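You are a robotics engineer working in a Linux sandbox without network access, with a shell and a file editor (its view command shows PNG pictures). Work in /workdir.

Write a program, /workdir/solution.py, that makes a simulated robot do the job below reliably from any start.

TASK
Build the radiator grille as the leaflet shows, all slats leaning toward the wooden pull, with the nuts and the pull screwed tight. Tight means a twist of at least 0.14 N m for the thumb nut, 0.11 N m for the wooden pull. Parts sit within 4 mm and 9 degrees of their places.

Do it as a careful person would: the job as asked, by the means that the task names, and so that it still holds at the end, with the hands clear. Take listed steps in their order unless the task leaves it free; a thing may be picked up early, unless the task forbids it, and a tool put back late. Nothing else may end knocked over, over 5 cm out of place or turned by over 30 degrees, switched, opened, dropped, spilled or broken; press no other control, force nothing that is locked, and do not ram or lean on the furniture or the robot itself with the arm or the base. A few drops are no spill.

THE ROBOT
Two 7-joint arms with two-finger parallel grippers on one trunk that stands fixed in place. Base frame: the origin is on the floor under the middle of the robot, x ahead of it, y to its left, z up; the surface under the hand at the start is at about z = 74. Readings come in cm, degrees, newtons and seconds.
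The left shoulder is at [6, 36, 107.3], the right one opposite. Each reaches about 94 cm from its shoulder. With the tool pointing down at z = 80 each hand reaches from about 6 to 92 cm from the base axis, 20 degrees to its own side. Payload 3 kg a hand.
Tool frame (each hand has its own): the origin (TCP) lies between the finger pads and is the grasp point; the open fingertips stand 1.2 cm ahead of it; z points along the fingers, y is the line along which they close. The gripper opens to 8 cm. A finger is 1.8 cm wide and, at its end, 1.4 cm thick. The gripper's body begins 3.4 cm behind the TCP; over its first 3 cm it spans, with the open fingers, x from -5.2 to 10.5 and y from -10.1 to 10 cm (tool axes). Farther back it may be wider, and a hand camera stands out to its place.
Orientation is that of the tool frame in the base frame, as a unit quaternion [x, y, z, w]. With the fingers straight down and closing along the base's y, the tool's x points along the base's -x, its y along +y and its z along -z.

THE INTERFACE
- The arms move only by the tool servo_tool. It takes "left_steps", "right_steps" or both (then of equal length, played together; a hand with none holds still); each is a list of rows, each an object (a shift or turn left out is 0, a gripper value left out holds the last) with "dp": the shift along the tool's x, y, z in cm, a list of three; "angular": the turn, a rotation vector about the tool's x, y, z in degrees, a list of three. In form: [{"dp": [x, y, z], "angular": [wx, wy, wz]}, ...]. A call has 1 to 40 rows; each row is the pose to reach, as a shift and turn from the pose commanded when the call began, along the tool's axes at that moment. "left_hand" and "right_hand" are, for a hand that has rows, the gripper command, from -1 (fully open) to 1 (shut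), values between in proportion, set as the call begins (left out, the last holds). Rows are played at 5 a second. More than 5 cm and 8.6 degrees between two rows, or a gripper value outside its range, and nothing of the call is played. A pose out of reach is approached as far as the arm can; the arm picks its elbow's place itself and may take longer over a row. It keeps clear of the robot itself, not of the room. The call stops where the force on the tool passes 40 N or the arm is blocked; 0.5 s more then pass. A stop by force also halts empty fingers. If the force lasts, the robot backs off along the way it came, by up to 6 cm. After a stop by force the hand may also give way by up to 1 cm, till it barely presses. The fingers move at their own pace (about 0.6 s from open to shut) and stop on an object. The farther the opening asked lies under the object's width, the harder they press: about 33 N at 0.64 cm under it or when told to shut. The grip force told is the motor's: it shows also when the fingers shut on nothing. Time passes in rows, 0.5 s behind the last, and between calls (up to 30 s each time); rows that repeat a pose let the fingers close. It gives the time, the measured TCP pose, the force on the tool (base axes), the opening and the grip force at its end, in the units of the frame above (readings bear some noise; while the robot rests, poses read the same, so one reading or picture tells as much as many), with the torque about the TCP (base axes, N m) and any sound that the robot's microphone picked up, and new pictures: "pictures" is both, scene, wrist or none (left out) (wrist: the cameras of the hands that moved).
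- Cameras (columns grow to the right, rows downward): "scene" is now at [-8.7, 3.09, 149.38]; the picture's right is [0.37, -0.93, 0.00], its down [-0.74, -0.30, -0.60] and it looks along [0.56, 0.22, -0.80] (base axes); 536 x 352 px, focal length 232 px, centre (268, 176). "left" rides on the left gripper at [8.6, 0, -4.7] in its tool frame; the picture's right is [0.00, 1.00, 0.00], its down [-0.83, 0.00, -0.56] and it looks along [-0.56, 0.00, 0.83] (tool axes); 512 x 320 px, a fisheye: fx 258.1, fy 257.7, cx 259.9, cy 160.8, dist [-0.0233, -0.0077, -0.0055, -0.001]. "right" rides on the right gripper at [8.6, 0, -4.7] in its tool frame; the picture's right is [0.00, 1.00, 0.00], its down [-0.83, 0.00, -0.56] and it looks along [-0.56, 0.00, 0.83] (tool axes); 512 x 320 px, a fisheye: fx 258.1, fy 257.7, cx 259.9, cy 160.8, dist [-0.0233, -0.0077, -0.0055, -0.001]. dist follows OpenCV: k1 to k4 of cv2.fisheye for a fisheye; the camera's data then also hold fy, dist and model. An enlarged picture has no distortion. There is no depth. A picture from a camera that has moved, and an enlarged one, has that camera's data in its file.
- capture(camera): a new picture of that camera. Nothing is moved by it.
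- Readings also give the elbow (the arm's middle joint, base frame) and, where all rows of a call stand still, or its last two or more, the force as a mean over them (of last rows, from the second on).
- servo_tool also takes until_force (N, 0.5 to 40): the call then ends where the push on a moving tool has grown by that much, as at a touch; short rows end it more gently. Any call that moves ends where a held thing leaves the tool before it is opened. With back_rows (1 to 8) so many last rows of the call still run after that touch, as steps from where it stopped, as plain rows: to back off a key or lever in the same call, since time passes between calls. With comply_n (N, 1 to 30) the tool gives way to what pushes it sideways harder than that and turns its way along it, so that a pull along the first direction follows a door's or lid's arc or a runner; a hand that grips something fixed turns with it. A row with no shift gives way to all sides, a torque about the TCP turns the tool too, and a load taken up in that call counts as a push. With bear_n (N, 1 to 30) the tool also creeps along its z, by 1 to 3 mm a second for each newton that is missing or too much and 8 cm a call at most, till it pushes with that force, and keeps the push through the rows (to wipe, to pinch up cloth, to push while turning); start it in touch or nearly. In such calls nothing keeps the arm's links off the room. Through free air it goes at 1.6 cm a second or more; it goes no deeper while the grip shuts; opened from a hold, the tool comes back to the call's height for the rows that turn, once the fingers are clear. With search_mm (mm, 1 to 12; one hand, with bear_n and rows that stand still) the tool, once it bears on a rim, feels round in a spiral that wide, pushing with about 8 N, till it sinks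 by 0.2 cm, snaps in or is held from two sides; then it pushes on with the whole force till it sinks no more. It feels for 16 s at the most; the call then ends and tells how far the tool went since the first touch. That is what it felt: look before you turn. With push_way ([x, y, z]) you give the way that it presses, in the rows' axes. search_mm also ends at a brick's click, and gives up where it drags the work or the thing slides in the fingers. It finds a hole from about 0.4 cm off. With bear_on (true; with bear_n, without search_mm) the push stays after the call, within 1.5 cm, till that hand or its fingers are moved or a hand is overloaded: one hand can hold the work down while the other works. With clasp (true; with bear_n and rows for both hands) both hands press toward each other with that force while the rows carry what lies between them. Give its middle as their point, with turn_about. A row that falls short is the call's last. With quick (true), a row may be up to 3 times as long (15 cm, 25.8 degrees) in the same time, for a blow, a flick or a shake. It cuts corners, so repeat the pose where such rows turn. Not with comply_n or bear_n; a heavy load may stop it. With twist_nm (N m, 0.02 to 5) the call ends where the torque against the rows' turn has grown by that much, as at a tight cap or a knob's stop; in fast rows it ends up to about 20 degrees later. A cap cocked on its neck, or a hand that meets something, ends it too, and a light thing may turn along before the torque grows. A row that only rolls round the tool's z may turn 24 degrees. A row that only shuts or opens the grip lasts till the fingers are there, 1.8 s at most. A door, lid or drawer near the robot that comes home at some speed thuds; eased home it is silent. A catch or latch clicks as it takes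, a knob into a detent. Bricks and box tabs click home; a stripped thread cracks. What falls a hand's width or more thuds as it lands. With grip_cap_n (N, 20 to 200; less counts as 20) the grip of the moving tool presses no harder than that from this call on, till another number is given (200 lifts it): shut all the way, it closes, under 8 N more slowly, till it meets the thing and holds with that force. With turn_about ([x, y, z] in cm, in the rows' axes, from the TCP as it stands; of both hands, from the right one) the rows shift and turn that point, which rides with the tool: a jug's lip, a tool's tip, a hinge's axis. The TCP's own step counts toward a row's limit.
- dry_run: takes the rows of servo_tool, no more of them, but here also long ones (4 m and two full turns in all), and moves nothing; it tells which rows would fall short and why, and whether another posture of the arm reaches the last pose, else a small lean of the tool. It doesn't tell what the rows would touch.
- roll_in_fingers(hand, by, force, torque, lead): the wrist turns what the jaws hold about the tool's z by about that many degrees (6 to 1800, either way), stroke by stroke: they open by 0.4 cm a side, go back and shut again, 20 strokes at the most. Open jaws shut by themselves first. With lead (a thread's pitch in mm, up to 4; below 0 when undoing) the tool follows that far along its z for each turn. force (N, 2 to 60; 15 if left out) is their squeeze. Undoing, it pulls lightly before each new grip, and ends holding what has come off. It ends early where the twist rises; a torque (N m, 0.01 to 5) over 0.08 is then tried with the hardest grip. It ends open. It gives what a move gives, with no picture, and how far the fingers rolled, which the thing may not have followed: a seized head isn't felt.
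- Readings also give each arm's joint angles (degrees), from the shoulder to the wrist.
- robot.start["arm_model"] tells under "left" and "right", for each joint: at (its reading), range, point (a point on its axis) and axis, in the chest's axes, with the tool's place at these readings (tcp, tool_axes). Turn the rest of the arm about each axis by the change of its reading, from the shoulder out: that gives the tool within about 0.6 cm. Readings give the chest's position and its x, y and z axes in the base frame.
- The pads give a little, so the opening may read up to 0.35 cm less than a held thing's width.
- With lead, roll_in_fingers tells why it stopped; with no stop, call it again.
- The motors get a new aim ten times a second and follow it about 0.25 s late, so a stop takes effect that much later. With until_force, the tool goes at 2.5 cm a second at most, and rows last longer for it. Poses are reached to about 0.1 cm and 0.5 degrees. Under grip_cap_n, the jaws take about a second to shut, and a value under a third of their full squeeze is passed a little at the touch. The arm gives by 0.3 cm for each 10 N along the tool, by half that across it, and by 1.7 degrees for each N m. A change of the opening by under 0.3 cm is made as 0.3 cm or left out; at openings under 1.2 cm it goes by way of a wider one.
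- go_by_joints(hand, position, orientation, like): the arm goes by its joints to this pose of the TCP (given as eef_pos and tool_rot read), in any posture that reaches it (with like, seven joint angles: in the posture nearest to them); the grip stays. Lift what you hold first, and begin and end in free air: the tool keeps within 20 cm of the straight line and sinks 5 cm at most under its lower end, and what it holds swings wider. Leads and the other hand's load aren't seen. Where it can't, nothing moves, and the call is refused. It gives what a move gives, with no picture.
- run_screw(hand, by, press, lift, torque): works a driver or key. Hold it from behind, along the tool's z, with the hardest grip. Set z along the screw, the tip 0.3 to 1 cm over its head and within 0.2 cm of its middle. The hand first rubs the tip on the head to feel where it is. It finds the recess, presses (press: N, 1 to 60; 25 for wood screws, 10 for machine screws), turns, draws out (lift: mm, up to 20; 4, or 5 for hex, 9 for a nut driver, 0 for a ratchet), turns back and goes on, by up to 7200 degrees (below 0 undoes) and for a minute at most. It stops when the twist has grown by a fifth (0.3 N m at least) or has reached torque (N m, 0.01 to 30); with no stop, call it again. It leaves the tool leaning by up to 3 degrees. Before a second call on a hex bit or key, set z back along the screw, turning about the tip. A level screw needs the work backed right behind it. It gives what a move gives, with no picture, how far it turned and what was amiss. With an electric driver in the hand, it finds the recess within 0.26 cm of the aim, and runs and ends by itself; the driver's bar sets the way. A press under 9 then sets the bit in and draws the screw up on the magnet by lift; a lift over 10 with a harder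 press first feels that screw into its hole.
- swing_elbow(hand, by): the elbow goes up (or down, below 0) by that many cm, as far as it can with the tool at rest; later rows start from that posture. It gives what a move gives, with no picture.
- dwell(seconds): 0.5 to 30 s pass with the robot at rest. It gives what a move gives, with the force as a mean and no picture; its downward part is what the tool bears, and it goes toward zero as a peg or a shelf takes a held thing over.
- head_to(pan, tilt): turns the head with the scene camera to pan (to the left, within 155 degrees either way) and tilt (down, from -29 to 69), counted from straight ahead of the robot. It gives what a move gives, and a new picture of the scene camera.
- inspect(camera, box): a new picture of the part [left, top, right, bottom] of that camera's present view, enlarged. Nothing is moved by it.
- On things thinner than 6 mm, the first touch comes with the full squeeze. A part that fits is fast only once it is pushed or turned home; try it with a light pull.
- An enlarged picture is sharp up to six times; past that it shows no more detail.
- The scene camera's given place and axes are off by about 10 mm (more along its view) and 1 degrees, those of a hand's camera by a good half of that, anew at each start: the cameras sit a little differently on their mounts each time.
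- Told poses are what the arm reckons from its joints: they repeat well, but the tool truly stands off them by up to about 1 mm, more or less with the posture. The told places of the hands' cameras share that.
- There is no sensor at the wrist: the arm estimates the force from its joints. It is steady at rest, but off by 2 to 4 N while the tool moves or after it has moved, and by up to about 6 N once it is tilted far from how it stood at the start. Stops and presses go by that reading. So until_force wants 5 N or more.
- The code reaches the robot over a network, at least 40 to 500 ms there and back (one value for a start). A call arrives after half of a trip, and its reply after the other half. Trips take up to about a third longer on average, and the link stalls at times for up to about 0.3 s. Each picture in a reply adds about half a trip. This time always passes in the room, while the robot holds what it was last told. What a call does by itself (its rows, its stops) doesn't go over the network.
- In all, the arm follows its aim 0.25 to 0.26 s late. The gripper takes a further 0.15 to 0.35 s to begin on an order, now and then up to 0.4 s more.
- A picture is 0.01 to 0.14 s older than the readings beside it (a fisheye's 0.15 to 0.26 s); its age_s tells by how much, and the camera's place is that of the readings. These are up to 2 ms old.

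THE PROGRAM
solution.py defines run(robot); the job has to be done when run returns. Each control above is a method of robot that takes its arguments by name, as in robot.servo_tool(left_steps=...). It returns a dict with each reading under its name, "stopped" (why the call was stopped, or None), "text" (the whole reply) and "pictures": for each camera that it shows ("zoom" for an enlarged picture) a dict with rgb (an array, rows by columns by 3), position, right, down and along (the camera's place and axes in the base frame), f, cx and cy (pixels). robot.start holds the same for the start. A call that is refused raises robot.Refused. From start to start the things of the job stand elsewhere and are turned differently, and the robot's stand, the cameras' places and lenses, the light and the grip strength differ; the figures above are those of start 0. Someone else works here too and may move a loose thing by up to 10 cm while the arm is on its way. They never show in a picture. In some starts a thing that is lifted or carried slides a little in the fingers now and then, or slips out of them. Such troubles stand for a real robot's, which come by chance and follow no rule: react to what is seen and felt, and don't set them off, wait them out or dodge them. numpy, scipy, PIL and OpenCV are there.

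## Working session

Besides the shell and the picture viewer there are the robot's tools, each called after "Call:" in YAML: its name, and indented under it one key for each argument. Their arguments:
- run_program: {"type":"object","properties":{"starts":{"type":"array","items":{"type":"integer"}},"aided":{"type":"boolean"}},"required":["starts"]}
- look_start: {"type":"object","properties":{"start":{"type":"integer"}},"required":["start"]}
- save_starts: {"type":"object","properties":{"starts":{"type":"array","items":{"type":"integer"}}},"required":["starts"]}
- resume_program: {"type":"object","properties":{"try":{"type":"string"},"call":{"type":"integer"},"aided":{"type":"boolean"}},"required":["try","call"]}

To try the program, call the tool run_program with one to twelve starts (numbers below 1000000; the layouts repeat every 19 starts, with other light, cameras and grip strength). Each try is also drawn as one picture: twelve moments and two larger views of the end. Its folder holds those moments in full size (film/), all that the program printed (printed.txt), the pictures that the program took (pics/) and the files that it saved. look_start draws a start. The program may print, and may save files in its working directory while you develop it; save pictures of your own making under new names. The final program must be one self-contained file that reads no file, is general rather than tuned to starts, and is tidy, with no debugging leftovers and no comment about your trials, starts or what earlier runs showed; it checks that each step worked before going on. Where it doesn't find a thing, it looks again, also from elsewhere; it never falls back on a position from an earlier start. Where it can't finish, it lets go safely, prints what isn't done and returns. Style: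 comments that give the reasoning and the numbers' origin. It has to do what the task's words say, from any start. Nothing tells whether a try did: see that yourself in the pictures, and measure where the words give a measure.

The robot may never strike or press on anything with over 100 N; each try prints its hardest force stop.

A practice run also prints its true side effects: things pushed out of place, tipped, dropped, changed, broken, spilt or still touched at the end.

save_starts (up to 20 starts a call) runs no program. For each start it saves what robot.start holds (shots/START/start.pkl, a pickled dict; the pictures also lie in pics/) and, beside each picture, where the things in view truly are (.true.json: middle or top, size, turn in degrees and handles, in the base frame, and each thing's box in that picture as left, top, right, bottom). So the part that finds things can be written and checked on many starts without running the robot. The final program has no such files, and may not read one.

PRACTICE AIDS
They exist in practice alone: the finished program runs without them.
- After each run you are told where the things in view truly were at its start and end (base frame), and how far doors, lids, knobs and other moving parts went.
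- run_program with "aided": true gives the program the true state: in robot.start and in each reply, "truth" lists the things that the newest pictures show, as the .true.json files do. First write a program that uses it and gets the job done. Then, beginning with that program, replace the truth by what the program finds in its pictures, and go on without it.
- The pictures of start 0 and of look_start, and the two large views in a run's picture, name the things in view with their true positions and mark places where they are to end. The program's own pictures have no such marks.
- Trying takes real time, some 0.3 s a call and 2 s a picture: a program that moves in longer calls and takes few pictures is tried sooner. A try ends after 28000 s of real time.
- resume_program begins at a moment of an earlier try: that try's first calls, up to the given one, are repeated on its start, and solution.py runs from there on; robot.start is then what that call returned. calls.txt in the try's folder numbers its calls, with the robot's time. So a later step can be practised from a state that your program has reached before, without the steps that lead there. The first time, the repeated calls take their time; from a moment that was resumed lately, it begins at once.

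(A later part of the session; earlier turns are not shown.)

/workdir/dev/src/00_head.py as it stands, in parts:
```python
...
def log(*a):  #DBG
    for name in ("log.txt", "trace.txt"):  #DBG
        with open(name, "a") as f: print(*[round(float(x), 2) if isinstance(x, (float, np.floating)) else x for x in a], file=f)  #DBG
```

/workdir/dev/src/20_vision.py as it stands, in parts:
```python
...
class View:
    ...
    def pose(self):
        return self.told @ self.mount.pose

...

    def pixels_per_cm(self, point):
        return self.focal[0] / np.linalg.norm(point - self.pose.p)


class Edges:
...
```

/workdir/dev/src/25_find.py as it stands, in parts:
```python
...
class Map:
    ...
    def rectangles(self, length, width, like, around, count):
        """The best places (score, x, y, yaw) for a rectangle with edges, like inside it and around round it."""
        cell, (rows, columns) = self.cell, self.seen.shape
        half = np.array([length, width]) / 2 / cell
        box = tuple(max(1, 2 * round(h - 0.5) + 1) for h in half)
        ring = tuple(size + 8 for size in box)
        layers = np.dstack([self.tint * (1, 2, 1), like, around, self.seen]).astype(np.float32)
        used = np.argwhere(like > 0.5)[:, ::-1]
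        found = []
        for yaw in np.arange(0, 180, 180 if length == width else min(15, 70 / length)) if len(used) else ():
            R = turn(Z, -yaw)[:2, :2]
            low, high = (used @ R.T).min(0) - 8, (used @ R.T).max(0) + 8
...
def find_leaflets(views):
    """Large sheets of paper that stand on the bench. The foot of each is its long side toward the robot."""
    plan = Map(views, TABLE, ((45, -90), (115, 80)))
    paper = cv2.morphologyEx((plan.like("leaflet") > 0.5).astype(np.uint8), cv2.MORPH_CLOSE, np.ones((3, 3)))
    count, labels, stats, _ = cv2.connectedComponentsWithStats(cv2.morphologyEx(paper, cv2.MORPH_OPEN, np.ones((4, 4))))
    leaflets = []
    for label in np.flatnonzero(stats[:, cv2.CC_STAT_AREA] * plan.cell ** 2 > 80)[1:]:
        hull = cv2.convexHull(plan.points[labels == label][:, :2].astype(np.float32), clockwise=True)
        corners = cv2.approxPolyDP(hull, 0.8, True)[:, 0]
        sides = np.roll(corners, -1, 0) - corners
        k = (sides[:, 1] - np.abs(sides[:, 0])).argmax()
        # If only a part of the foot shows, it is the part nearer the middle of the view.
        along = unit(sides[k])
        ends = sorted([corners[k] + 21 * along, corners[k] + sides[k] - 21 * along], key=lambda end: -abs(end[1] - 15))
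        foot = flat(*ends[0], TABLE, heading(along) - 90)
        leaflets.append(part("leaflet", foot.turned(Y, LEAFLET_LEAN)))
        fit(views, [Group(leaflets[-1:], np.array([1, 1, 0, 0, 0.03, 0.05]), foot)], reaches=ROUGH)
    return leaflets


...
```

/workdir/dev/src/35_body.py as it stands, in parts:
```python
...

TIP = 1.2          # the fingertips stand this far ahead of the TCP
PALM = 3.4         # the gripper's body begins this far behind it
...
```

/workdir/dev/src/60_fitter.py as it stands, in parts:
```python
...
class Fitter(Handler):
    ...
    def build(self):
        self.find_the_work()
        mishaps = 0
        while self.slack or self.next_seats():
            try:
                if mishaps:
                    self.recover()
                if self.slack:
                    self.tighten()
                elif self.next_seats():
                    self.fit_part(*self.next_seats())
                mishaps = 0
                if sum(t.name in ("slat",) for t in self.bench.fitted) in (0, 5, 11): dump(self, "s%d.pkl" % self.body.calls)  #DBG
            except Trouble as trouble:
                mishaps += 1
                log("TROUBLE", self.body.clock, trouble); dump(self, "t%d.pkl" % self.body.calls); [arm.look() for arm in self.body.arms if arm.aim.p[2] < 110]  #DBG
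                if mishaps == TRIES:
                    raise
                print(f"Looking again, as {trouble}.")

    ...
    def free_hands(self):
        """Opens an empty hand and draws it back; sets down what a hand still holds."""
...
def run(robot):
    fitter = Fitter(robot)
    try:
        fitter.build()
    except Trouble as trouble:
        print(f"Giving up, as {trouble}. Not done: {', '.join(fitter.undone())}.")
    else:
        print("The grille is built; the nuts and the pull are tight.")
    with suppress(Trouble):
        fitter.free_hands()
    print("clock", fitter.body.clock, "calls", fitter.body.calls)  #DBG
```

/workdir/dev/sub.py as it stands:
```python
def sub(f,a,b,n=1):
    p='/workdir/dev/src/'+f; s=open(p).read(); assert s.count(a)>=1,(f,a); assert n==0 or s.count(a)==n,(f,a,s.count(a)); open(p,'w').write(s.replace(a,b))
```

```bash
cd /workdir/dev; python3 - <<'E'
from sub import sub
sub('20_vision.py', '''
    def pixels_per_cm(self, point):
        return self.focal[0] / np.linalg.norm(point - self.pose.p)
''', '')
sub('25_find.py', '''        cell, (rows, columns) = self.cell, self.seen.shape
''', '''        cell = self.cell
''')
sub('25_find.py', '''    count, labels, stats, _ = cv2.connectedComponentsWithStats(cv2.morphologyEx(paper''', '''    _, labels, stats, _ = cv2.connectedComponentsWithStats(cv2.morphologyEx(paper''')
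sub('35_body.py', '''TIP = 1.2          # the''', '''SETBACKS = (Trouble, ValueError, cv2.error)  # numpy and OpenCV raise where a picture leaves nothing to work on

TIP = 1.2          # the''')
sub('60_fitter.py', '''            except Trouble as trouble:
                mishaps += 1
''', '''            except SETBACKS as trouble:
                mishaps += 1
                if not isinstance(trouble, Trouble): import traceback; log("CRASH", traceback.format_exc())  #DBG
''')
sub('60_fitter.py', '''            except Trouble as trouble:
                print(f"Looking from elsewhere''', '''            except SETBACKS as trouble:
                if not isinstance(trouble, Trouble): import traceback; log("CRASH", traceback.format_exc())  #DBG
                print(f"Looking from elsewhere''')
sub('60_fitter.py', '''    except Trouble as trouble:
        print(f"Giving up''', '''    except SETBACKS as trouble:
        print(f"Giving up''')
sub('60_fitter.py', '''    with suppress(Trouble):
        fitter.free_hands()''', '''    with suppress(*SETBACKS):
        fitter.free_hands()''')
import re
for f,n in (('15_parts.py',2),('10_geometry.py',1),('30_arm.py',1)):
    s=open('src/'+f).read(); open('src/'+f,'w').write('\n'*n+s)
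E
head -5 src/10_geometry.py src/15_parts.py src/30_arm.py src/20_vision.py; python3 build.py --final; python3 - <<'E'
L=open('/workdir/solution.py').read().split('\n')
for i,l in enumerate(L):
    if l.startswith('# ----') and not L[i-1].startswith('#'):
        k=0
        while L[i-1-k]=='':k+=1
        print(i,k)
E
python3 build.py
```

```text
==> src/10_geometry.py <==

# ----------------------------------------------------------------------------------------------
# Poses
# ----------------------------------------------------------------------------------------------


==> src/15_parts.py <==


# ----------------------------------------------------------------------------------------------
# The kit, in cm, as measured in enlarged pictures. Each part's origin is the middle of its
# underside, with x along its length. The frame's +x points to the pull, a rail's the way it leans.

==> src/30_arm.py <==


# ----------------------------------------------------------------------------------------------
# Kinematics. The robot keeps its arms off itself but not off the room, so postures are chosen here.
# ----------------------------------------------------------------------------------------------

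==> src/20_vision.py <==
# ----------------------------------------------------------------------------------------------
# Pictures, and fitting shapes to their edges
# ----------------------------------------------------------------------------------------------

class Mount:
21 2
103 2
258 2
420 2
658 2
852 2
1073 2
1159 2
1483 2
1800 2
1929 2
2148 2
```

Call:
run_program:
  starts: [70,71,72,73,74,75,76,77,78,79,80,81]

```text
start 70: the program ran to its end; ended at 2559 s after 1210 calls; force stops 0; side effects: none; picture: runs/033_start70/film.png
truly, at the start (base frame, cm): grille frame middle [62.5, 17.8, 77.1], turned 90.0 degrees; slotted rail middle [44.3, 23.0, 75.5], turned -88.0 degrees; cover strip middle [59.5, -7.8, 75.6], turned 0.0 degrees; slotted rail middle [49.0, 15.0, 75.5], turned -90.0 degrees; cover strip middle [59.5, -13.2, 75.6], turned 0.0 degrees; louvre slat middle [50.1, 47.5, 75.8], turned 8.0 degrees; louvre slat middle [53.1, 47.9, 75.8], turned 8.0 degrees; louvre slat middle [56.1, 48.3, 75.8], turned 8.0 degrees; louvre slat middle [59.0, 48.7, 75.8], turned 8.0 degrees; louvre slat middle [62.0, 49.1, 75.8], turned 8.0 degrees; louvre slat middle [65.0, 49.5, 75.8], turned 8.0 degrees; louvre slat middle [67.9, 49.9, 75.8], turned 8.0 degrees; louvre slat middle [70.9, 50.3, 75.8], turned 8.0 degrees; louvre slat middle [73.9, 50.7, 75.8], turned 8.0 degrees; louvre slat middle [76.9, 51.1, 75.8], turned 8.0 degrees; louvre slat middle [79.8, 51.5, 75.8], turned 8.0 degrees
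truly, at the end (base frame, cm): grille frame middle [62.8, 17.1, 77.1], turned 91.0 degrees; slotted rail middle [55.4, 17.0, 76.9], turned 91.0 degrees; cover strip middle [70.2, 17.3, 78.8], turned 91.0 degrees; slotted rail middle [70.3, 17.2, 76.9], turned 91.0 degrees; cover strip middle [55.5, 17.0, 78.8], turned -89.0 degrees; louvre slat middle [62.6, 30.0, 77.1], turned 91.0 degrees; louvre slat middle [62.7, 22.2, 77.1], turned -89.0 degrees; louvre slat middle [62.6, 19.6, 77.1], turned -89.0 degrees; louvre slat middle [62.8, 9.2, 77.1], turned -89.0 degrees; louvre slat middle [62.9, 6.6, 77.1], turned -89.0 degrees; louvre slat middle [62.9, 4.0, 77.1], turned 91.0 degrees; louvre slat middle [62.8, 17.0, 77.1], turned -89.0 degrees; louvre slat middle [62.9, 14.4, 77.1], turned -89.0 degrees; louvre slat middle [62.6, 24.8, 77.1], turned -89.0 degrees; louvre slat middle [62.6, 27.4, 77.1], turned -89.0 degrees; louvre slat middle [62.8, 11.8, 77.1], turned -89.0 degrees
Looking again, as a part has slipped out of the fingers.
Looking again, as the slat isn't where it was seen.
Looking again, as a part has slipped out of the fingers.
Looking again, as the right hand can't reach [55. 29. 88.].
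Looking again, as the right hand can't reach [70. 30. 88.].
Looking again, as the nut doesn't go onto its stud.
Looking again, as the nut isn't where it was seen.
Looking again, as a part has slipped out of the fingers.
The grille is built; the nuts and the pull are tight.
clock 2559.1 calls 1210

start 71: the program ran to its end; ended at 1606 s after 902 calls; force stops 0; side effects: none; picture: runs/033_start71/film.png
truly, at the start (base frame, cm): grille frame middle [63.7, 19.3, 77.1], turned -93.0 degrees; slotted rail middle [42.7, 21.6, 75.5], turned -92.0 degrees; cover strip middle [66.7, -4.4, 75.6], turned 1.0 degrees; slotted rail middle [47.9, 21.3, 75.5], turned -87.0 degrees; cover strip middle [66.8, -9.8, 75.6], turned 1.0 degrees; louvre slat middle [41.3, 51.6, 75.8], turned 0.0 degrees; louvre slat middle [44.3, 51.7, 75.8], turned 0.0 degrees; louvre slat middle [47.3, 51.7, 75.8], turned 0.0 degrees; louvre slat middle [50.3, 51.7, 75.8], turned 0.0 degrees; louvre slat middle [53.3, 51.7, 75.8], turned 0.0 degrees; louvre slat middle [56.3, 51.7, 75.8], turned 0.0 degrees; louvre slat middle [59.3, 51.7, 75.8], turned 0.0 degrees; louvre slat middle [62.3, 51.7, 75.8], turned 0.0 degrees; louvre slat middle [65.3, 51.7, 75.8], turned 0.0 degrees; louvre slat middle [68.3, 51.7, 75.8], turned 0.0 degrees; louvre slat middle [71.3, 51.7, 75.8], turned 0.0 degrees
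truly, at the end (base frame, cm): grille frame middle [62.7, 19.6, 77.1], turned -93.0 degrees; slotted rail middle [55.3, 20.1, 76.9], turned -93.0 degrees; cover strip middle [55.3, 20.0, 78.8], turned -93.0 degrees; slotted rail middle [70.2, 19.2, 76.9], turned -93.0 degrees; cover strip middle [70.1, 19.2, 78.8], turned -94.0 degrees; louvre slat middle [62.3, 11.9, 77.1], turned -93.0 degrees; louvre slat middle [62.7, 17.1, 77.1], turned 87.0 degrees; louvre slat middle [62.5, 14.5, 77.1], turned 87.0 degrees; louvre slat middle [63.1, 24.9, 77.1], turned -93.0 degrees; louvre slat middle [63.3, 27.5, 77.1], turned -93.0 degrees; louvre slat middle [62.7, 19.7, 77.1], turned -93.0 degrees; louvre slat middle [61.9, 6.7, 77.1], turned -93.0 degrees; louvre slat middle [62.0, 9.3, 77.1], turned 87.0 degrees; louvre slat middle [62.9, 22.3, 77.1], turned -93.0 degrees; louvre slat middle [63.4, 30.1, 77.1], turned 87.0 degrees; louvre slat middle [63.5, 32.7, 77.1], turned -93.0 degrees
The grille is built; the nuts and the pull are tight.
clock 1606.2 calls 902

start 72: the program ran to its end; ended at 1851 s after 1018 calls; force stops 0; side effects: none; picture: runs/033_start72/film.png
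truly, at the start (base frame, cm): grille frame middle [57.7, 24.3, 77.1], turned -88.0 degrees; slotted rail middle [39.5, 24.1, 75.5], turned -92.0 degrees; cover strip middle [54.5, 2.2, 75.6], turned 0.0 degrees; slotted rail middle [44.0, 25.0, 75.5], turned -90.0 degrees; cover strip middle [54.5, -3.2, 75.6], turned 0.0 degrees; louvre slat middle [38.3, 54.9, 75.8], turned 14.0 degrees; louvre slat middle [41.2, 55.6, 75.8], turned 14.0 degrees; louvre slat middle [44.1, 56.4, 75.8], turned 14.0 degrees; louvre slat middle [47.0, 57.1, 75.8], turned 14.0 degrees; louvre slat middle [49.9, 57.8, 75.8], turned 14.0 degrees; louvre slat middle [52.8, 58.6, 75.8], turned 14.0 degrees; louvre slat middle [55.7, 59.3, 75.8], turned 14.0 degrees; louvre slat middle [58.7, 60.0, 75.8], turned 14.0 degrees; louvre slat middle [61.6, 60.8, 75.8], turned 14.0 degrees; louvre slat middle [64.5, 61.5, 75.8], turned 14.0 degrees; louvre slat middle [67.4, 62.2, 75.8], turned 14.0 degrees
truly, at the end (base frame, cm): grille frame middle [56.9, 24.3, 77.1], turned -88.0 degrees; slotted rail middle [49.4, 24.1, 76.9], turned -88.0 degrees; cover strip middle [49.5, 24.0, 78.8], turned -88.0 degrees; slotted rail middle [64.4, 24.5, 76.9], turned -88.0 degrees; cover strip middle [64.3, 24.4, 78.8], turned 92.0 degrees; louvre slat middle [57.4, 11.3, 77.1], turned -88.0 degrees; louvre slat middle [57.1, 19.1, 77.1], turned 92.0 degrees; louvre slat middle [56.8, 29.5, 77.1], turned -88.0 degrees; louvre slat middle [57.1, 13.9, 77.1], turned -88.0 degrees; louvre slat middle [57.2, 16.5, 77.1], turned -88.0 degrees; louvre slat middle [56.9, 26.9, 77.1], turned 92.0 degrees; louvre slat middle [56.6, 34.7, 77.1], turned 92.0 degrees; louvre slat middle [56.5, 37.3, 77.1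], turned 92.0 degrees; louvre slat middle [57.0, 21.7, 77.1], turned 92.0 degrees; louvre slat middle [56.9, 24.3, 77.1], turned 92.0 degrees; louvre slat middle [56.6, 32.1, 77.1], turned 92.0 degrees
Looking again, as the slat stays 0.4 cm short of its place.
Looking again, as the slat doesn't sit in its place.
The grille is built; the nuts and the pull are tight.
clock 1851.2 calls 1018

start 73: the program ran to its end; ended at 1578 s after 868 calls; force stops 0; side effects: none; picture: runs/033_start73/film.png
truly, at the start (base frame, cm): grille frame middle [58.5, 15.4, 77.1], turned -97.0 degrees; slotted rail middle [32.6, 25.4, 75.5], turned -96.0 degrees; cover strip middle [51.1, -8.0, 75.6], turned 0.0 degrees; slotted rail middle [39.4, 13.3, 75.5], turned -92.0 degrees; cover strip middle [51.1, -13.4, 75.6], turned 0.0 degrees; louvre slat middle [39.5, 46.0, 75.8], turned 9.0 degrees; louvre slat middle [42.5, 46.5, 75.8], turned 9.0 degrees; louvre slat middle [45.5, 47.0, 75.8], turned 9.0 degrees; louvre slat middle [48.4, 47.5, 75.8], turned 9.0 degrees; louvre slat middle [51.4, 48.0, 75.8], turned 9.0 degrees; louvre slat middle [54.3, 48.4, 75.8], turned 9.0 degrees; louvre slat middle [57.3, 48.9, 75.8], turned 9.0 degrees; louvre slat middle [60.3, 49.4, 75.8], turned 9.0 degrees; louvre slat middle [63.2, 49.9, 75.8], turned 9.0 degrees; louvre slat middle [66.2, 50.4, 75.8], turned 9.0 degrees; louvre slat middle [69.1, 50.9, 75.8], turned 9.0 degrees
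truly, at the end (base frame, cm): grille frame middle [58.0, 15.8, 77.1], turned -97.0 degrees; slotted rail middle [50.7, 16.7, 76.9], turned -97.0 degrees; cover strip middle [50.7, 16.7, 78.8], turned 84.0 degrees; slotted rail middle [65.4, 15.0, 76.9], turned -96.0 degrees; cover strip middle [65.4, 15.0, 78.8], turned 84.0 degrees; louvre slat middle [56.6, 3.0, 77.1], turned -96.0 degrees; louvre slat middle [56.9, 5.5, 77.1], turned -96.0 degrees; louvre slat middle [58.2, 15.9, 77.1], turned 84.0 degrees; louvre slat middle [59.1, 23.6, 77.1], turned -96.0 degrees; louvre slat middle [57.5, 10.7, 77.1], turned -96.0 degrees; louvre slat middle [57.2, 8.1, 77.1], turned 84.0 degrees; louvre slat middle [57.8, 13.3, 77.1], turned 84.0 degrees; louvre slat middle [59.3, 26.2, 77.1], turned 84.0 degrees; louvre slat middle [59.6, 28.8, 77.1], turned 84.0 degrees; louvre slat middle [58.4, 18.5, 77.1], turned 84.0 degrees; louvre slat middle [58.7, 21.0, 77.1], turned 84.0 degrees
The grille is built; the nuts and the pull are tight.
clock 1578.0 calls 868

start 74: the program ran to its end; ended at 1700 s after 911 calls; force stops 0; side effects: none; picture: runs/033_start74/film.png
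truly, at the start (base frame, cm): grille frame middle [61.8, 24.6, 77.1], turned -90.0 degrees; slotted rail middle [41.9, 29.1, 75.5], turned -95.0 degrees; cover strip middle [60.5, -1.1, 75.6], turned -1.0 degrees; slotted rail middle [47.6, 25.6, 75.5], turned -91.0 degrees; cover strip middle [60.4, -6.5, 75.6], turned -1.0 degrees; louvre slat middle [41.1, 57.7, 75.8], turned -7.0 degrees; louvre slat middle [44.0, 57.3, 75.8], turned -7.0 degrees; louvre slat middle [47.0, 56.9, 75.8], turned -7.0 degrees; louvre slat middle [50.0, 56.6, 75.8], turned -7.0 degrees; louvre slat middle [53.0, 56.2, 75.8], turned -7.0 degrees; louvre slat middle [56.0, 55.8, 75.8], turned -7.0 degrees; louvre slat middle [58.9, 55.5, 75.8], turned -7.0 degrees; louvre slat middle [61.9, 55.1, 75.8], turned -7.0 degrees; louvre slat middle [64.9, 54.7, 75.8], turned -7.0 degrees; louvre slat middle [67.9, 54.4, 75.8], turned -7.0 degrees; louvre slat middle [70.8, 54.0, 75.8], turned -7.0 degrees
truly, at the end (base frame, cm): grille frame middle [61.4, 24.6, 77.1], turned -92.0 degrees; slotted rail middle [54.0, 25.0, 76.9], turned -92.0 degrees; cover strip middle [54.0, 24.9, 78.8], turned -92.0 degrees; slotted rail middle [68.8, 24.5, 76.9], turned -92.0 degrees; cover strip middle [68.8, 24.4, 78.8], turned 88.0 degrees; louvre slat middle [61.3, 19.6, 77.1], turned 88.0 degrees; louvre slat middle [61.4, 22.2, 77.1], turned -92.0 degrees; louvre slat middle [61.6, 29.9, 77.1], turned -92.0 degrees; louvre slat middle [61.5, 24.8, 77.1], turned -92.0 degrees; louvre slat middle [61.5, 27.4, 77.1], turned -92.0 degrees; louvre slat middle [61.5, 32.6, 77.1], turned 88.0 degrees; louvre slat middle [61.6, 35.2, 77.1], turned -92.0 degrees; louvre slat middle [61.8, 37.7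, 77.1], turned -92.0 degrees; louvre slat middle [61.0, 11.8, 77.1], turned -92.0 degrees; louvre slat middle [61.1, 14.4, 77.1], turned -92.0 degrees; louvre slat middle [61.3, 17.0, 77.1], turned 88.0 degrees
The grille is built; the nuts and the pull are tight.
clock 1699.8 calls 911

start 75: the program ran to its end; ended at 2032 s after 1148 calls; force stops 0; side effects: none; picture: runs/033_start75/film.png
truly, at the start (base frame, cm): grille frame middle [58.2, 15.4, 77.1], turned -89.0 degrees; slotted rail middle [36.4, 23.7, 75.5], turned -85.0 degrees; cover strip middle [57.8, -8.2, 75.6], turned 1.0 degrees; slotted rail middle [44.4, 17.7, 75.5], turned -92.0 degrees; cover strip middle [57.9, -13.6, 75.6], turned 1.0 degrees; louvre slat middle [44.7, 48.6, 75.8], turned -5.0 degrees; louvre slat middle [47.7, 48.3, 75.8], turned -5.0 degrees; louvre slat middle [50.7, 48.1, 75.8], turned -5.0 degrees; louvre slat middle [53.6, 47.8, 75.8], turned -5.0 degrees; louvre slat middle [56.6, 47.6, 75.8], turned -5.0 degrees; louvre slat middle [59.6, 47.3, 75.8], turned -5.0 degrees; louvre slat middle [62.6, 47.1, 75.8], turned -5.0 degrees; louvre slat middle [65.6, 46.8, 75.8], turned -5.0 degrees; louvre slat middle [68.6, 46.6, 75.8], turned -5.0 degrees; louvre slat middle [71.6, 46.3, 75.8], turned -5.0 degrees; louvre slat middle [74.6, 46.0, 75.8], turned -5.0 degrees
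truly, at the end (base frame, cm): grille frame middle [56.8, 15.2, 77.1], turned -88.0 degrees; slotted rail middle [64.3, 15.5, 76.9], turned -88.0 degrees; cover strip middle [49.4, 14.9, 78.8], turned 92.0 degrees; slotted rail middle [49.4, 14.9, 76.9], turned -88.0 degrees; cover strip middle [64.2, 15.4, 78.8], turned 92.0 degrees; louvre slat middle [57.2, 2.2, 77.1], turned -88.0 degrees; louvre slat middle [57.1, 4.8, 77.1], turned 92.0 degrees; louvre slat middle [56.9, 12.6, 77.1], turned 92.0 degrees; louvre slat middle [56.9, 17.8, 77.1], turned -88.0 degrees; louvre slat middle [56.5, 20.4, 77.1], turned -88.0 degrees; louvre slat middle [56.5, 23.0, 77.1], turned -88.0 degrees; louvre slat middle [56.9, 15.2, 77.1], turned 92.0 degrees; louvre slat middle [57.2, 7.4, 77.1], turned -88.0 degrees; louvre slat middle [57.0, 10.0, 77.1], turned -88.0 degrees; louvre slat middle [56.3, 25.6, 77.1], turned 92.0 degrees; louvre slat middle [56.3, 28.2, 77.1], turned -88.0 degrees
Looking again, as the slat doesn't sit in its place.
Looking again, as the slat stays 0.9 cm short of its place.
Looking again, as the nut isn't where it was seen.
Looking again, as a part has slipped out of the fingers.
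Looking again, as the nut slid down its stud and had to be turned over.
The grille is built; the nuts and the pull are tight.
clock 2032.3 calls 1148

start 76: the program ran to its end; ended at 1755 s after 974 calls; force stops 0; side effects: none; picture: runs/033_start76/film.png
truly, at the start (base frame, cm): grille frame middle [53.7, 25.5, 77.1], turned -97.0 degrees; slotted rail middle [32.1, 30.2, 75.5], turned -86.0 degrees; cover strip middle [49.5, 2.2, 75.6], turned 0.0 degrees; slotted rail middle [37.9, 26.8, 75.5], turned -90.0 degrees; cover strip middle [49.5, -3.2, 75.6], turned 0.0 degrees; louvre slat middle [35.1, 60.9, 75.8], turned -7.0 degrees; louvre slat middle [38.0, 60.5, 75.8], turned -7.0 degrees; louvre slat middle [41.0, 60.1, 75.8], turned -7.0 degrees; louvre slat middle [44.0, 59.8, 75.8], turned -7.0 degrees; louvre slat middle [47.0, 59.4, 75.8], turned -7.0 degrees; louvre slat middle [50.0, 59.0, 75.8], turned -7.0 degrees; louvre slat middle [52.9, 58.7, 75.8], turned -7.0 degrees; louvre slat middle [55.9, 58.3, 75.8], turned -7.0 degrees; louvre slat middle [58.9, 57.9, 75.8], turned -7.0 degrees; louvre slat middle [61.9, 57.6, 75.8], turned -7.0 degrees; louvre slat middle [64.8, 57.2, 75.8], turned -7.0 degrees
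truly, at the end (base frame, cm): grille frame middle [53.3, 25.3, 77.1], turned -97.0 degrees; slotted rail middle [46.0, 26.3, 76.9], turned -97.0 degrees; cover strip middle [45.9, 26.2, 78.8], turned -97.0 degrees; slotted rail middle [60.8, 24.4, 76.9], turned -97.0 degrees; cover strip middle [60.8, 24.4, 78.8], turned 83.0 degrees; louvre slat middle [51.7, 12.5, 77.1], turned 83.0 degrees; louvre slat middle [52.4, 17.6, 77.1], turned 83.0 degrees; louvre slat middle [52.0, 15.1, 77.1], turned 83.0 degrees; louvre slat middle [52.7, 20.2, 77.1], turned 83.0 degrees; louvre slat middle [53.0, 22.8, 77.1], turned 83.0 degrees; louvre slat middle [53.3, 25.4, 77.1], turned 83.0 degrees; louvre slat middle [54.3, 33.1, 77.1], turned 83.0 degrees; louvre slat middle [54.6, 35.7, 77.1], turned 83.0 degrees; louvre slat middle [55.0, 38.3, 77.1], turned 83.0 degrees; louvre slat middle [53.7, 28.0, 77.1], turned -97.0 degrees; louvre slat middle [53.9, 30.6, 77.1], turned 83.0 degrees
Looking again, as the nut isn't where it was seen.
The grille is built; the nuts and the pull are tight.
clock 1755.3 calls 974

start 77: the program ran to its end; ended at 1660 s after 935 calls; force stops 0; side effects: none; picture: runs/033_start77/film.png
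truly, at the start (base frame, cm): grille frame middle [60.0, 16.5, 77.1], turned -95.0 degrees; slotted rail middle [36.1, 25.5, 75.5], turned -88.0 degrees; cover strip middle [53.4, -9.4, 75.6], turned 2.0 degrees; slotted rail middle [44.2, 15.1, 75.5], turned -87.0 degrees; cover strip middle [53.6, -14.8, 75.6], turned 2.0 degrees; louvre slat middle [43.5, 48.8, 75.8], turned -2.0 degrees; louvre slat middle [46.5, 48.7, 75.8], turned -2.0 degrees; louvre slat middle [49.5, 48.6, 75.8], turned -2.0 degrees; louvre slat middle [52.5, 48.5, 75.8], turned -2.0 degrees; louvre slat middle [55.5, 48.5, 75.8], turned -2.0 degrees; louvre slat middle [58.5, 48.4, 75.8], turned -2.0 degrees; louvre slat middle [61.5, 48.3, 75.8], turned -2.0 degrees; louvre slat middle [64.5, 48.2, 75.8], turned -2.0 degrees; louvre slat middle [67.5, 48.1, 75.8], turned -2.0 degrees; louvre slat middle [70.5, 48.0, 75.8], turned -2.0 degrees; louvre slat middle [73.5, 47.9, 75.8], turned -2.0 degrees
truly, at the end (base frame, cm): grille frame middle [58.6, 17.1, 77.1], turned -95.0 degrees; slotted rail middle [51.2, 17.7, 76.9], turned -95.0 degrees; cover strip middle [51.2, 17.6, 78.8], turned -95.0 degrees; slotted rail middle [66.1, 16.5, 76.9], turned -95.0 degrees; cover strip middle [65.9, 16.5, 78.8], turned 85.0 degrees; louvre slat middle [57.8, 6.8, 77.1], turned 85.0 degrees; louvre slat middle [57.6, 4.2, 77.1], turned -95.0 degrees; louvre slat middle [58.1, 9.3, 77.1], turned 85.0 degrees; louvre slat middle [58.7, 17.1, 77.1], turned 85.0 degrees; louvre slat middle [58.8, 19.7, 77.1], turned 85.0 degrees; louvre slat middle [59.4, 24.9, 77.1], turned 85.0 degrees; louvre slat middle [58.1, 12.0, 77.1], turned 85.0 degrees; louvre slat middle [58.5, 14.5, 77.1],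 turned 85.0 degrees; louvre slat middle [59.2, 22.3, 77.1], turned 85.0 degrees; louvre slat middle [59.6, 27.5, 77.1], turned -95.0 degrees; louvre slat middle [59.8, 30.1, 77.1], turned 85.0 degrees
Looking again, as the nut isn't where it was seen.
The grille is built; the nuts and the pull are tight.
clock 1659.9 calls 935

start 78: the program ran to its end; ended at 1572 s after 908 calls; force stops 0; side effects: none; picture: runs/033_start78/film.png
truly, at the start (base frame, cm): grille frame middle [53.1, 21.8, 77.1], turned -92.0 degrees; slotted rail middle [32.7, 28.0, 75.5], turned -98.0 degrees; cover strip middle [49.5, -2.8, 75.6], turned 0.0 degrees; slotted rail middle [39.0, 20.0, 75.5], turned -90.0 degrees; cover strip middle [49.5, -8.2, 75.6], turned 0.0 degrees; louvre slat middle [34.1, 57.3, 75.8], turned -7.0 degrees; louvre slat middle [37.0, 57.0, 75.8], turned -7.0 degrees; louvre slat middle [40.0, 56.6, 75.8], turned -7.0 degrees; louvre slat middle [43.0, 56.3, 75.8], turned -7.0 degrees; louvre slat middle [46.0, 56.0, 75.8], turned -7.0 degrees; louvre slat middle [49.0, 55.6, 75.8], turned -7.0 degrees; louvre slat middle [51.9, 55.3, 75.8], turned -7.0 degrees; louvre slat middle [54.9, 54.9, 75.8], turned -7.0 degrees; louvre slat middle [57.9, 54.6, 75.8], turned -7.0 degrees; louvre slat middle [60.9, 54.2, 75.8], turned -7.0 degrees; louvre slat middle [63.9, 53.9, 75.8], turned -7.0 degrees
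truly, at the end (base frame, cm): grille frame middle [52.5, 22.0, 77.1], turned -93.0 degrees; slotted rail middle [60.0, 21.6, 76.9], turned -93.0 degrees; cover strip middle [59.9, 21.5, 78.8], turned -93.0 degrees; slotted rail middle [45.1, 22.4, 76.9], turned -93.0 degrees; cover strip middle [45.1, 22.4, 78.8], turned 87.0 degrees; louvre slat middle [52.0, 9.0, 77.1], turned 87.0 degrees; louvre slat middle [52.0, 11.6, 77.1], turned 87.0 degrees; louvre slat middle [52.4, 16.8, 77.1], turned 87.0 degrees; louvre slat middle [52.3, 14.2, 77.1], turned 87.0 degrees; louvre slat middle [52.5, 19.4, 77.1], turned 87.0 degrees; louvre slat middle [52.5, 22.0, 77.1], turned 87.0 degrees; louvre slat middle [53.1, 29.8, 77.1], turned 87.0 degrees; louvre slat middle [53.1, 32.4, 77.1], turned 87.0 degrees; louvre slat middle [53.3, 35.0, 77.1], turned 87.0 degrees; louvre slat middle [52.7, 24.6, 77.1], turned 87.0 degrees; louvre slat middle [52.9, 27.2, 77.1], turned 87.0 degrees
Looking again, as a part has slipped out of the fingers.
The grille is built; the nuts and the pull are tight.
clock 1571.8 calls 908

start 79: the program ran to its end; ended at 2120 s after 1141 calls; force stops 0; side effects: none; picture: runs/033_start79/film.png
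truly, at the start (base frame, cm): grille frame middle [55.3, 12.2, 77.1], turned -91.0 degrees; slotted rail middle [34.4, 10.4, 75.5], turned -91.0 degrees; cover strip middle [50.5, -12.1, 75.6], turned -2.0 degrees; slotted rail middle [42.2, 15.3, 75.5], turned -91.0 degrees; cover strip middle [50.3, -17.5, 75.6], turned -2.0 degrees; louvre slat middle [34.6, 42.7, 75.8], turned 8.0 degrees; louvre slat middle [37.6, 43.1, 75.8], turned 8.0 degrees; louvre slat middle [40.5, 43.6, 75.8], turned 8.0 degrees; louvre slat middle [43.5, 44.0, 75.8], turned 8.0 degrees; louvre slat middle [46.5, 44.4, 75.8], turned 8.0 degrees; louvre slat middle [49.4, 44.9, 75.8], turned 8.0 degrees; louvre slat middle [52.4, 45.3, 75.8], turned 8.0 degrees; louvre slat middle [55.4, 45.7, 75.8], turned 8.0 degrees; louvre slat middle [58.3, 46.1, 75.8], turned 8.0 degrees; louvre slat middle [61.3, 46.6, 75.8], turned 8.0 degrees; louvre slat middle [64.3, 47.0, 75.8], turned 8.0 degrees
truly, at the end (base frame, cm): grille frame middle [54.0, 13.1, 77.1], turned -90.0 degrees; slotted rail middle [61.4, 13.1, 76.9], turned -90.0 degrees; cover strip middle [61.2, 13.1, 78.8], turned -90.0 degrees; slotted rail middle [46.6, 13.1, 76.9], turned -90.0 degrees; cover strip middle [46.5, 13.0, 78.8], turned 90.0 degrees; louvre slat middle [53.9, 2.7, 77.1], turned 90.0 degrees; louvre slat middle [54.0, 5.3, 77.1], turned -90.0 degrees; louvre slat middle [54.1, 7.9, 77.1], turned 90.0 degrees; louvre slat middle [54.1, 10.5, 77.1], turned 90.0 degrees; louvre slat middle [54.0, 13.1, 77.1], turned 90.0 degrees; louvre slat middle [54.1, 15.7, 77.1], turned 90.0 degrees; louvre slat middle [53.9, 23.5, 77.1], turned 90.0 degrees; louvre slat middle [54.0, 0.1, 77.1], turned 90.0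 degrees; louvre slat middle [54.0, 18.3, 77.1], turned -90.0 degrees; louvre slat middle [53.9, 20.9, 77.1], turned 90.0 degrees; louvre slat middle [54.0, 26.1, 77.1], turned -90.0 degrees
Looking again, as a part has slipped out of the fingers.
Looking again, as the slat stays 0.5 cm short of its place.
Looking again, as the slat stays 0.4 cm short of its place.
Looking again, as a part has slipped out of the fingers.
Looking again, as the slat doesn't sit in its place.
The grille is built; the nuts and the pull are tight.
clock 2120.4 calls 1141

start 80: the program ran to its end; ended at 1743 s after 912 calls; force stops 0; side effects: none; picture: runs/033_start80/film.png
truly, at the start (base frame, cm): grille frame middle [62.0, 16.1, 77.1], turned -90.0 degrees; slotted rail middle [36.4, 20.9, 75.5], turned -90.0 degrees; cover strip middle [58.2, -8.3, 75.6], turned -1.0 degrees; slotted rail middle [43.9, 14.3, 75.5], turned -91.0 degrees; cover strip middle [58.1, -13.7, 75.6], turned -1.0 degrees; louvre slat middle [36.8, 49.5, 75.8], turned 1.0 degrees; louvre slat middle [39.8, 49.6, 75.8], turned 1.0 degrees; louvre slat middle [42.8, 49.6, 75.8], turned 1.0 degrees; louvre slat middle [45.8, 49.7, 75.8], turned 1.0 degrees; louvre slat middle [48.8, 49.7, 75.8], turned 1.0 degrees; louvre slat middle [51.8, 49.8, 75.8], turned 1.0 degrees; louvre slat middle [54.8, 49.8, 75.8], turned 1.0 degrees; louvre slat middle [57.8, 49.9, 75.8], turned 1.0 degrees; louvre slat middle [60.8, 49.9, 75.8], turned 1.0 degrees; louvre slat middle [63.8, 50.0, 75.8], turned 1.0 degrees; louvre slat middle [66.8, 50.0, 75.8], turned 1.0 degrees
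truly, at the end (base frame, cm): grille frame middle [60.6, 15.7, 77.1], turned -90.0 degrees; slotted rail middle [53.1, 15.7, 76.9], turned -90.0 degrees; cover strip middle [67.9, 15.7, 78.8], turned -90.0 degrees; slotted rail middle [68.0, 15.7, 76.9], turned -90.0 degrees; cover strip middle [53.1, 15.7, 78.8], turned 90.0 degrees; louvre slat middle [60.5, 2.7, 77.1], turned -90.0 degrees; louvre slat middle [60.5, 5.3, 77.1], turned -90.0 degrees; louvre slat middle [60.6, 7.9, 77.1], turned 90.0 degrees; louvre slat middle [60.5, 10.5, 77.1], turned 90.0 degrees; louvre slat middle [60.6, 18.3, 77.1], turned 90.0 degrees; louvre slat middle [60.7, 20.9, 77.1], turned 90.0 degrees; louvre slat middle [60.6, 23.5, 77.1], turned 90.0 degrees; louvre slat middle [60.7, 26.1, 77.1], turned 90.0 degrees; louvre slat middle [60.6, 13.1, 77.1], turned 90.0 degrees; louvre slat middle [60.6, 15.7, 77.1], turned 90.0 degrees; louvre slat middle [60.7, 28.7, 77.1], turned 90.0 degrees
The grille is built; the nuts and the pull are tight.
clock 1743.2 calls 912

start 81: the program ran to its end; ended at 1702 s after 905 calls; force stops 0; side effects: none; picture: runs/033_start81/film.png
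truly, at the start (base frame, cm): grille frame middle [57.5, 11.4, 77.1], turned 99.0 degrees; slotted rail middle [33.0, 15.9, 75.5], turned -82.0 degrees; cover strip middle [49.6, -12.3, 75.6], turned 1.0 degrees; slotted rail middle [39.8, 9.7, 75.5], turned -89.0 degrees; cover strip middle [49.7, -17.7, 75.6], turned 1.0 degrees; louvre slat middle [37.9, 45.2, 75.8], turned -8.0 degrees; louvre slat middle [40.9, 44.8, 75.8], turned -8.0 degrees; louvre slat middle [43.8, 44.4, 75.8], turned -8.0 degrees; louvre slat middle [46.8, 44.0, 75.8], turned -8.0 degrees; louvre slat middle [49.8, 43.6, 75.8], turned -8.0 degrees; louvre slat middle [52.8, 43.2, 75.8], turned -8.0 degrees; louvre slat middle [55.7, 42.8, 75.8], turned -8.0 degrees; louvre slat middle [58.7, 42.4, 75.8], turned -8.0 degrees; louvre slat middle [61.7, 42.0, 75.8], turned -8.0 degrees; louvre slat middle [64.7, 41.6, 75.8], turned -8.0 degrees; louvre slat middle [67.6, 41.2, 75.8], turned -8.0 degrees
truly, at the end (base frame, cm): grille frame middle [57.4, 11.1, 77.1], turned 100.0 degrees; slotted rail middle [50.2, 9.8, 76.9], turned 100.0 degrees; cover strip middle [50.1, 9.9, 78.8], turned -80.0 degrees; slotted rail middle [64.8, 12.4, 76.9], turned 100.0 degrees; cover strip middle [64.7, 12.4, 78.8], turned -80.0 degrees; louvre slat middle [55.0, 23.8, 77.1], turned 100.0 degrees; louvre slat middle [55.6, 21.3, 77.1], turned -80.0 degrees; louvre slat middle [56.0, 18.7, 77.1], turned -80.0 degrees; louvre slat middle [56.5, 16.1, 77.1], turned -80.0 degrees; louvre slat middle [56.9, 13.6, 77.1], turned -80.0 degrees; louvre slat middle [59.2, 0.8, 77.1], turned -80.0 degrees; louvre slat middle [58.3, 5.9, 77.1], turned -80.0 degrees; louvre slat middle [58.8, 3.3, 77.1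], turned -80.0 degrees; louvre slat middle [59.8, -1.8, 77.1], turned -80.0 degrees; louvre slat middle [57.4, 11.0, 77.1], turned 100.0 degrees; louvre slat middle [57.8, 8.4, 77.1], turned -80.0 degrees
Looking again, as the right hand can't reach [63. 25. 88.].
The grille is built; the nuts and the pull are tight.
clock 1701.5 calls 905
```

```bash
cd /workdir/runs; for s in 70 71 72 73 74 75 76 77 78 79 80 81; do d=033_start$s; echo "== $s: crash $(grep -c CRASH $d/log.txt) tight $(grep -c 'rose to the torque' $d/log.txt) shaken $(grep -c shaken $d/log.txt)"; grep -E 'TROUBLE' $d/log.txt | cut -c1-120; done; cat 033_start70/printed.txt | tail -5
```

```text
== 70: crash 0 tight 5 shaken 3
TROUBLE 623.9 a part has slipped out of the fingers
TROUBLE 785.3 the slat isn't where it was seen
TROUBLE 902.2 a part has slipped out of the fingers
TROUBLE 1035.8 the right hand can't reach [55. 29. 88.]
TROUBLE 1142.5 the right hand can't reach [70. 30. 88.]
TROUBLE 1637.1 the nut doesn't go onto its stud
TROUBLE 1700.0 the nut isn't where it was seen
TROUBLE 2318.9 a part has slipped out of the fingers
== 71: crash 0 tight 5 shaken 6
== 72: crash 0 tight 5 shaken 15
TROUBLE 598.3 the slat stays 0.4 cm short of its place
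TROUBLE 693.9 the slat doesn't sit in its place
== 73: crash 0 tight 5 shaken 3
== 74: crash 0 tight 5 shaken 2
== 75: crash 0 tight 5 shaken 9
TROUBLE 231.3 the slat doesn't sit in its place
TROUBLE 403.2 the slat stays 0.9 cm short of its place
TROUBLE 940.0 the nut isn't where it was seen
TROUBLE 1497.2 a part has slipped out of the fingers
TROUBLE 1578.5 the nut slid down its stud and had to be turned over
== 76: crash 0 tight 5 shaken 2
TROUBLE 1015.0 the nut isn't where it was seen
== 77: crash 0 tight 5 shaken 7
TROUBLE 724.7 the nut isn't where it was seen
== 78: crash 0 tight 5 shaken 9
TROUBLE 859.5 a part has slipped out of the fingers
== 79: crash 0 tight 5 shaken 13
TROUBLE 190.7 a part has slipped out of the fingers
TROUBLE 358.3 the slat stays 0.5 cm short of its place
TROUBLE 605.5 the slat stays 0.4 cm short of its place
TROUBLE 708.5 a part has slipped out of the fingers
TROUBLE 920.7 the slat doesn't sit in its place
== 80: crash 0 tight 5 shaken 7
== 81: crash 0 tight 5 shaken 3
TROUBLE 711.5 the right hand can't reach [63. 25. 88.]
Looking again, as the nut doesn't go onto its stud.
Looking again, as the nut isn't where it was seen.
Looking again, as a part has slipped out of the fingers.
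The grille is built; the nuts and the pull are tight.
clock 2559.1 calls 1210
```

View /workdir/runs/033_start70/film.png

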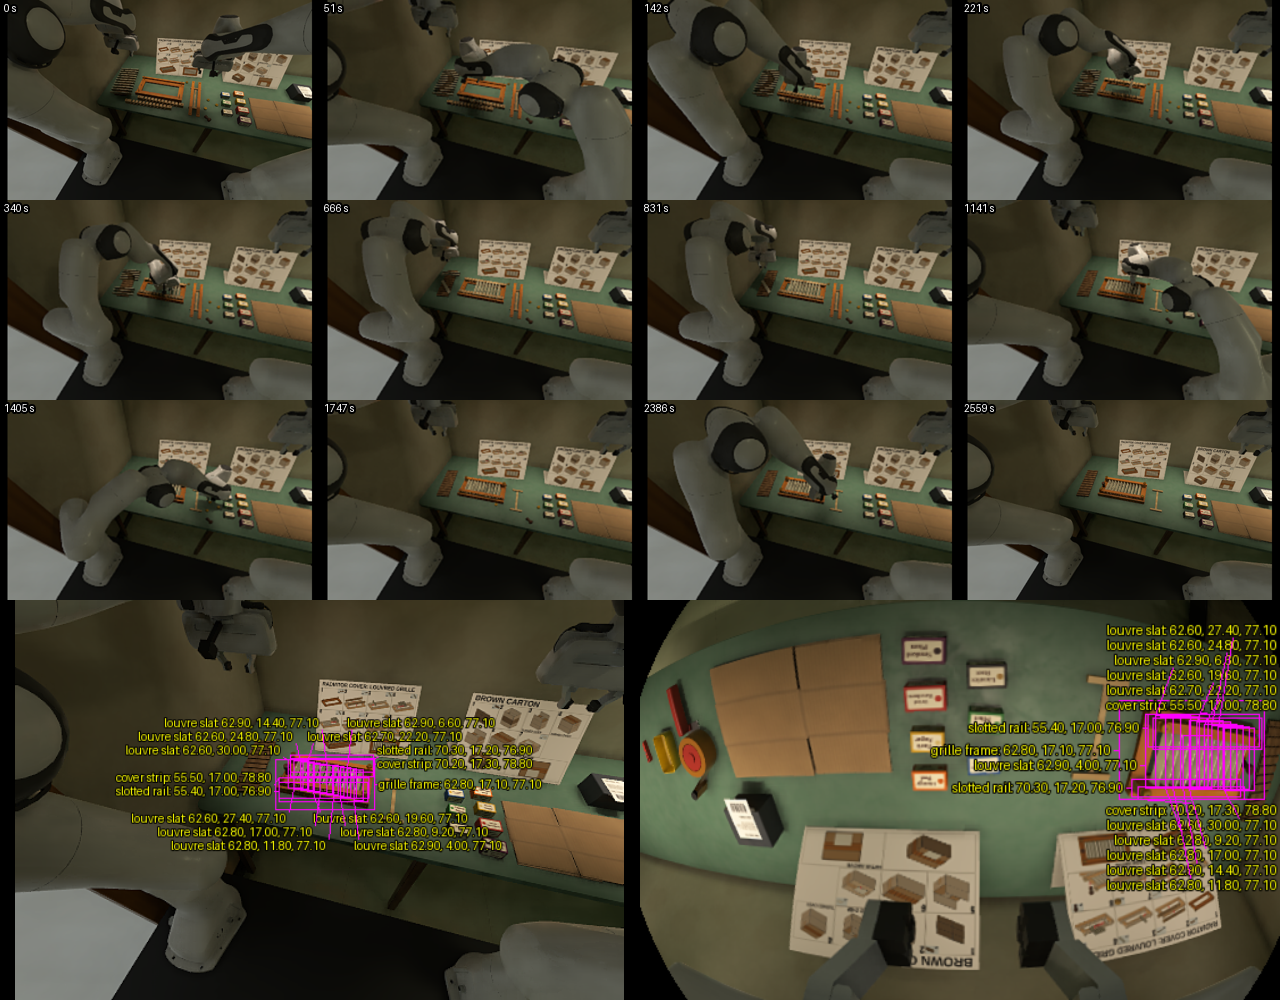

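```bash
cd /workdir/runs; for s in 70 71 72 73 74 75 76 77 78 79 80 81; do d=033_start$s; echo "== $s: $(awk '/^choose/{k=$3} k=="slat"&&/^  short/{printf "%s ",$2} k=="slat"&&/shaken/{printf "(%s) ",$2} /^choose.* slat/{printf "| "} /TROUBLE/&&k=="slat"{printf "T "}' $d/log.txt)"; done
```

```text
== 70: | 0.08 | -0.05 | 0.24 (0.21) | 0.11 | 2.72 0.04 | 0.28 (0.26) | 0.17 (0.14) | 0.07 | T | 0.01 | -0.02 | T T | -0.03 
== 71: | 0.07 | 0.21 (0.18) | 0.23 (0.21) | 0.07 | 0.1 | 0.22 (0.19) | 0.25 (0.21) | 0.22 (0.2) | 0.21 (0.17) | 0.08 | 0.08 
== 72: | 0.17 (0.16) | 0.19 (0.14) | 0.26 (0.22) | 0.17 (0.17) | 0.23 (0.22) | 0.27 (0.25) | 0.15 (0.14) | 0.13 (0.11) | 0.14 (0.14) | 0.37 (0.36) 0.5 (0.45) 0.42 (0.38) T | 0.24 (0.22) T | -0.06 | 0.38 (0.35) 0.29 (0.28) 
== 73: | 0.04 | 0.1 | 0.2 (0.16) | 0.06 | 0.13 (0.09) | 0.09 | 0.04 | 0.03 | 0.08 | 0.02 | 0.21 (0.21) 
== 74: | 0.03 | 0.05 | 0.09 | 0.07 | 0.09 | 0.08 | 0.07 | 0.46 (0.04) | 0.22 (-0.07) | 0.07 | 0.06 
== 75: | -0.06 | 0.25 (0.22) T | 0.72 (0.67) 0.03 | -0.2 | 0.83 (0.79) 0.78 (0.78) 0.95 (0.92) T | 0.41 (0.31) 0.28 (0.19) | 0.25 (0.23) | -0.16 | -0.07 | 0.08 | 0.67 (0.66) -0.08 | -0.27 | 0.06 
== 76: | 0.24 (0.2) | 0.02 | 0.04 | -0.11 | 0.01 | 0.07 | 0.06 | 0.1 | 0.16 (0.14) | 0.1 | -0.13 
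== 77: | -0.09 | -0.02 | -0.09 | 0.16 (0.12) | 0.37 (-0.14) | 0.43 (-0.09) | -0.14 | 0.53 (0.41) -0.09 | 1.38 0.31 (0.32) 0.15 (0.16) | 0.21 (0.23) | 0.05 
== 78: | 0.18 (0.17) | 0.27 (0.26) | 0.09 | 0.18 (0.16) | 0.15 (0.1) | 0.29 (0.28) | 0.32 (0.28) | 0.17 (0.12) | 0.24 (0.22) | 0.03 | 0.27 (0.28) 
== 79: | 0.58 (0.55) 0.49 (0.46) 0.48 (0.45) T | 0.24 (0.23) | 0.31 (0.25) | 0.28 (0.26) | 0.28 (0.34) 0.45 (0.43) 0.42 (0.4) T | 0.06 | T | 0.25 (0.27) | 0.29 (0.28) | -0.18 | 0.16 (0.14) T | 0.09 | 0.15 (0.08) 0.02 
== 80: | 0.16 (0.14) | 0.24 (0.22) | 0.14 (0.07) | 0.25 (0.23) | 0.29 (0.26) | 0.14 (0.11) | 0.24 (0.28) | 0.09 | 0.04 | -0.0 | -0.05 
== 81: | 0.09 | 0.04 | 0.07 | 0.12 (0.08) | 0.18 (0.18) | -0.14 | -0.11 | 0.05 | -0.12 | -0.21 | 0.18 (0.17) 
```

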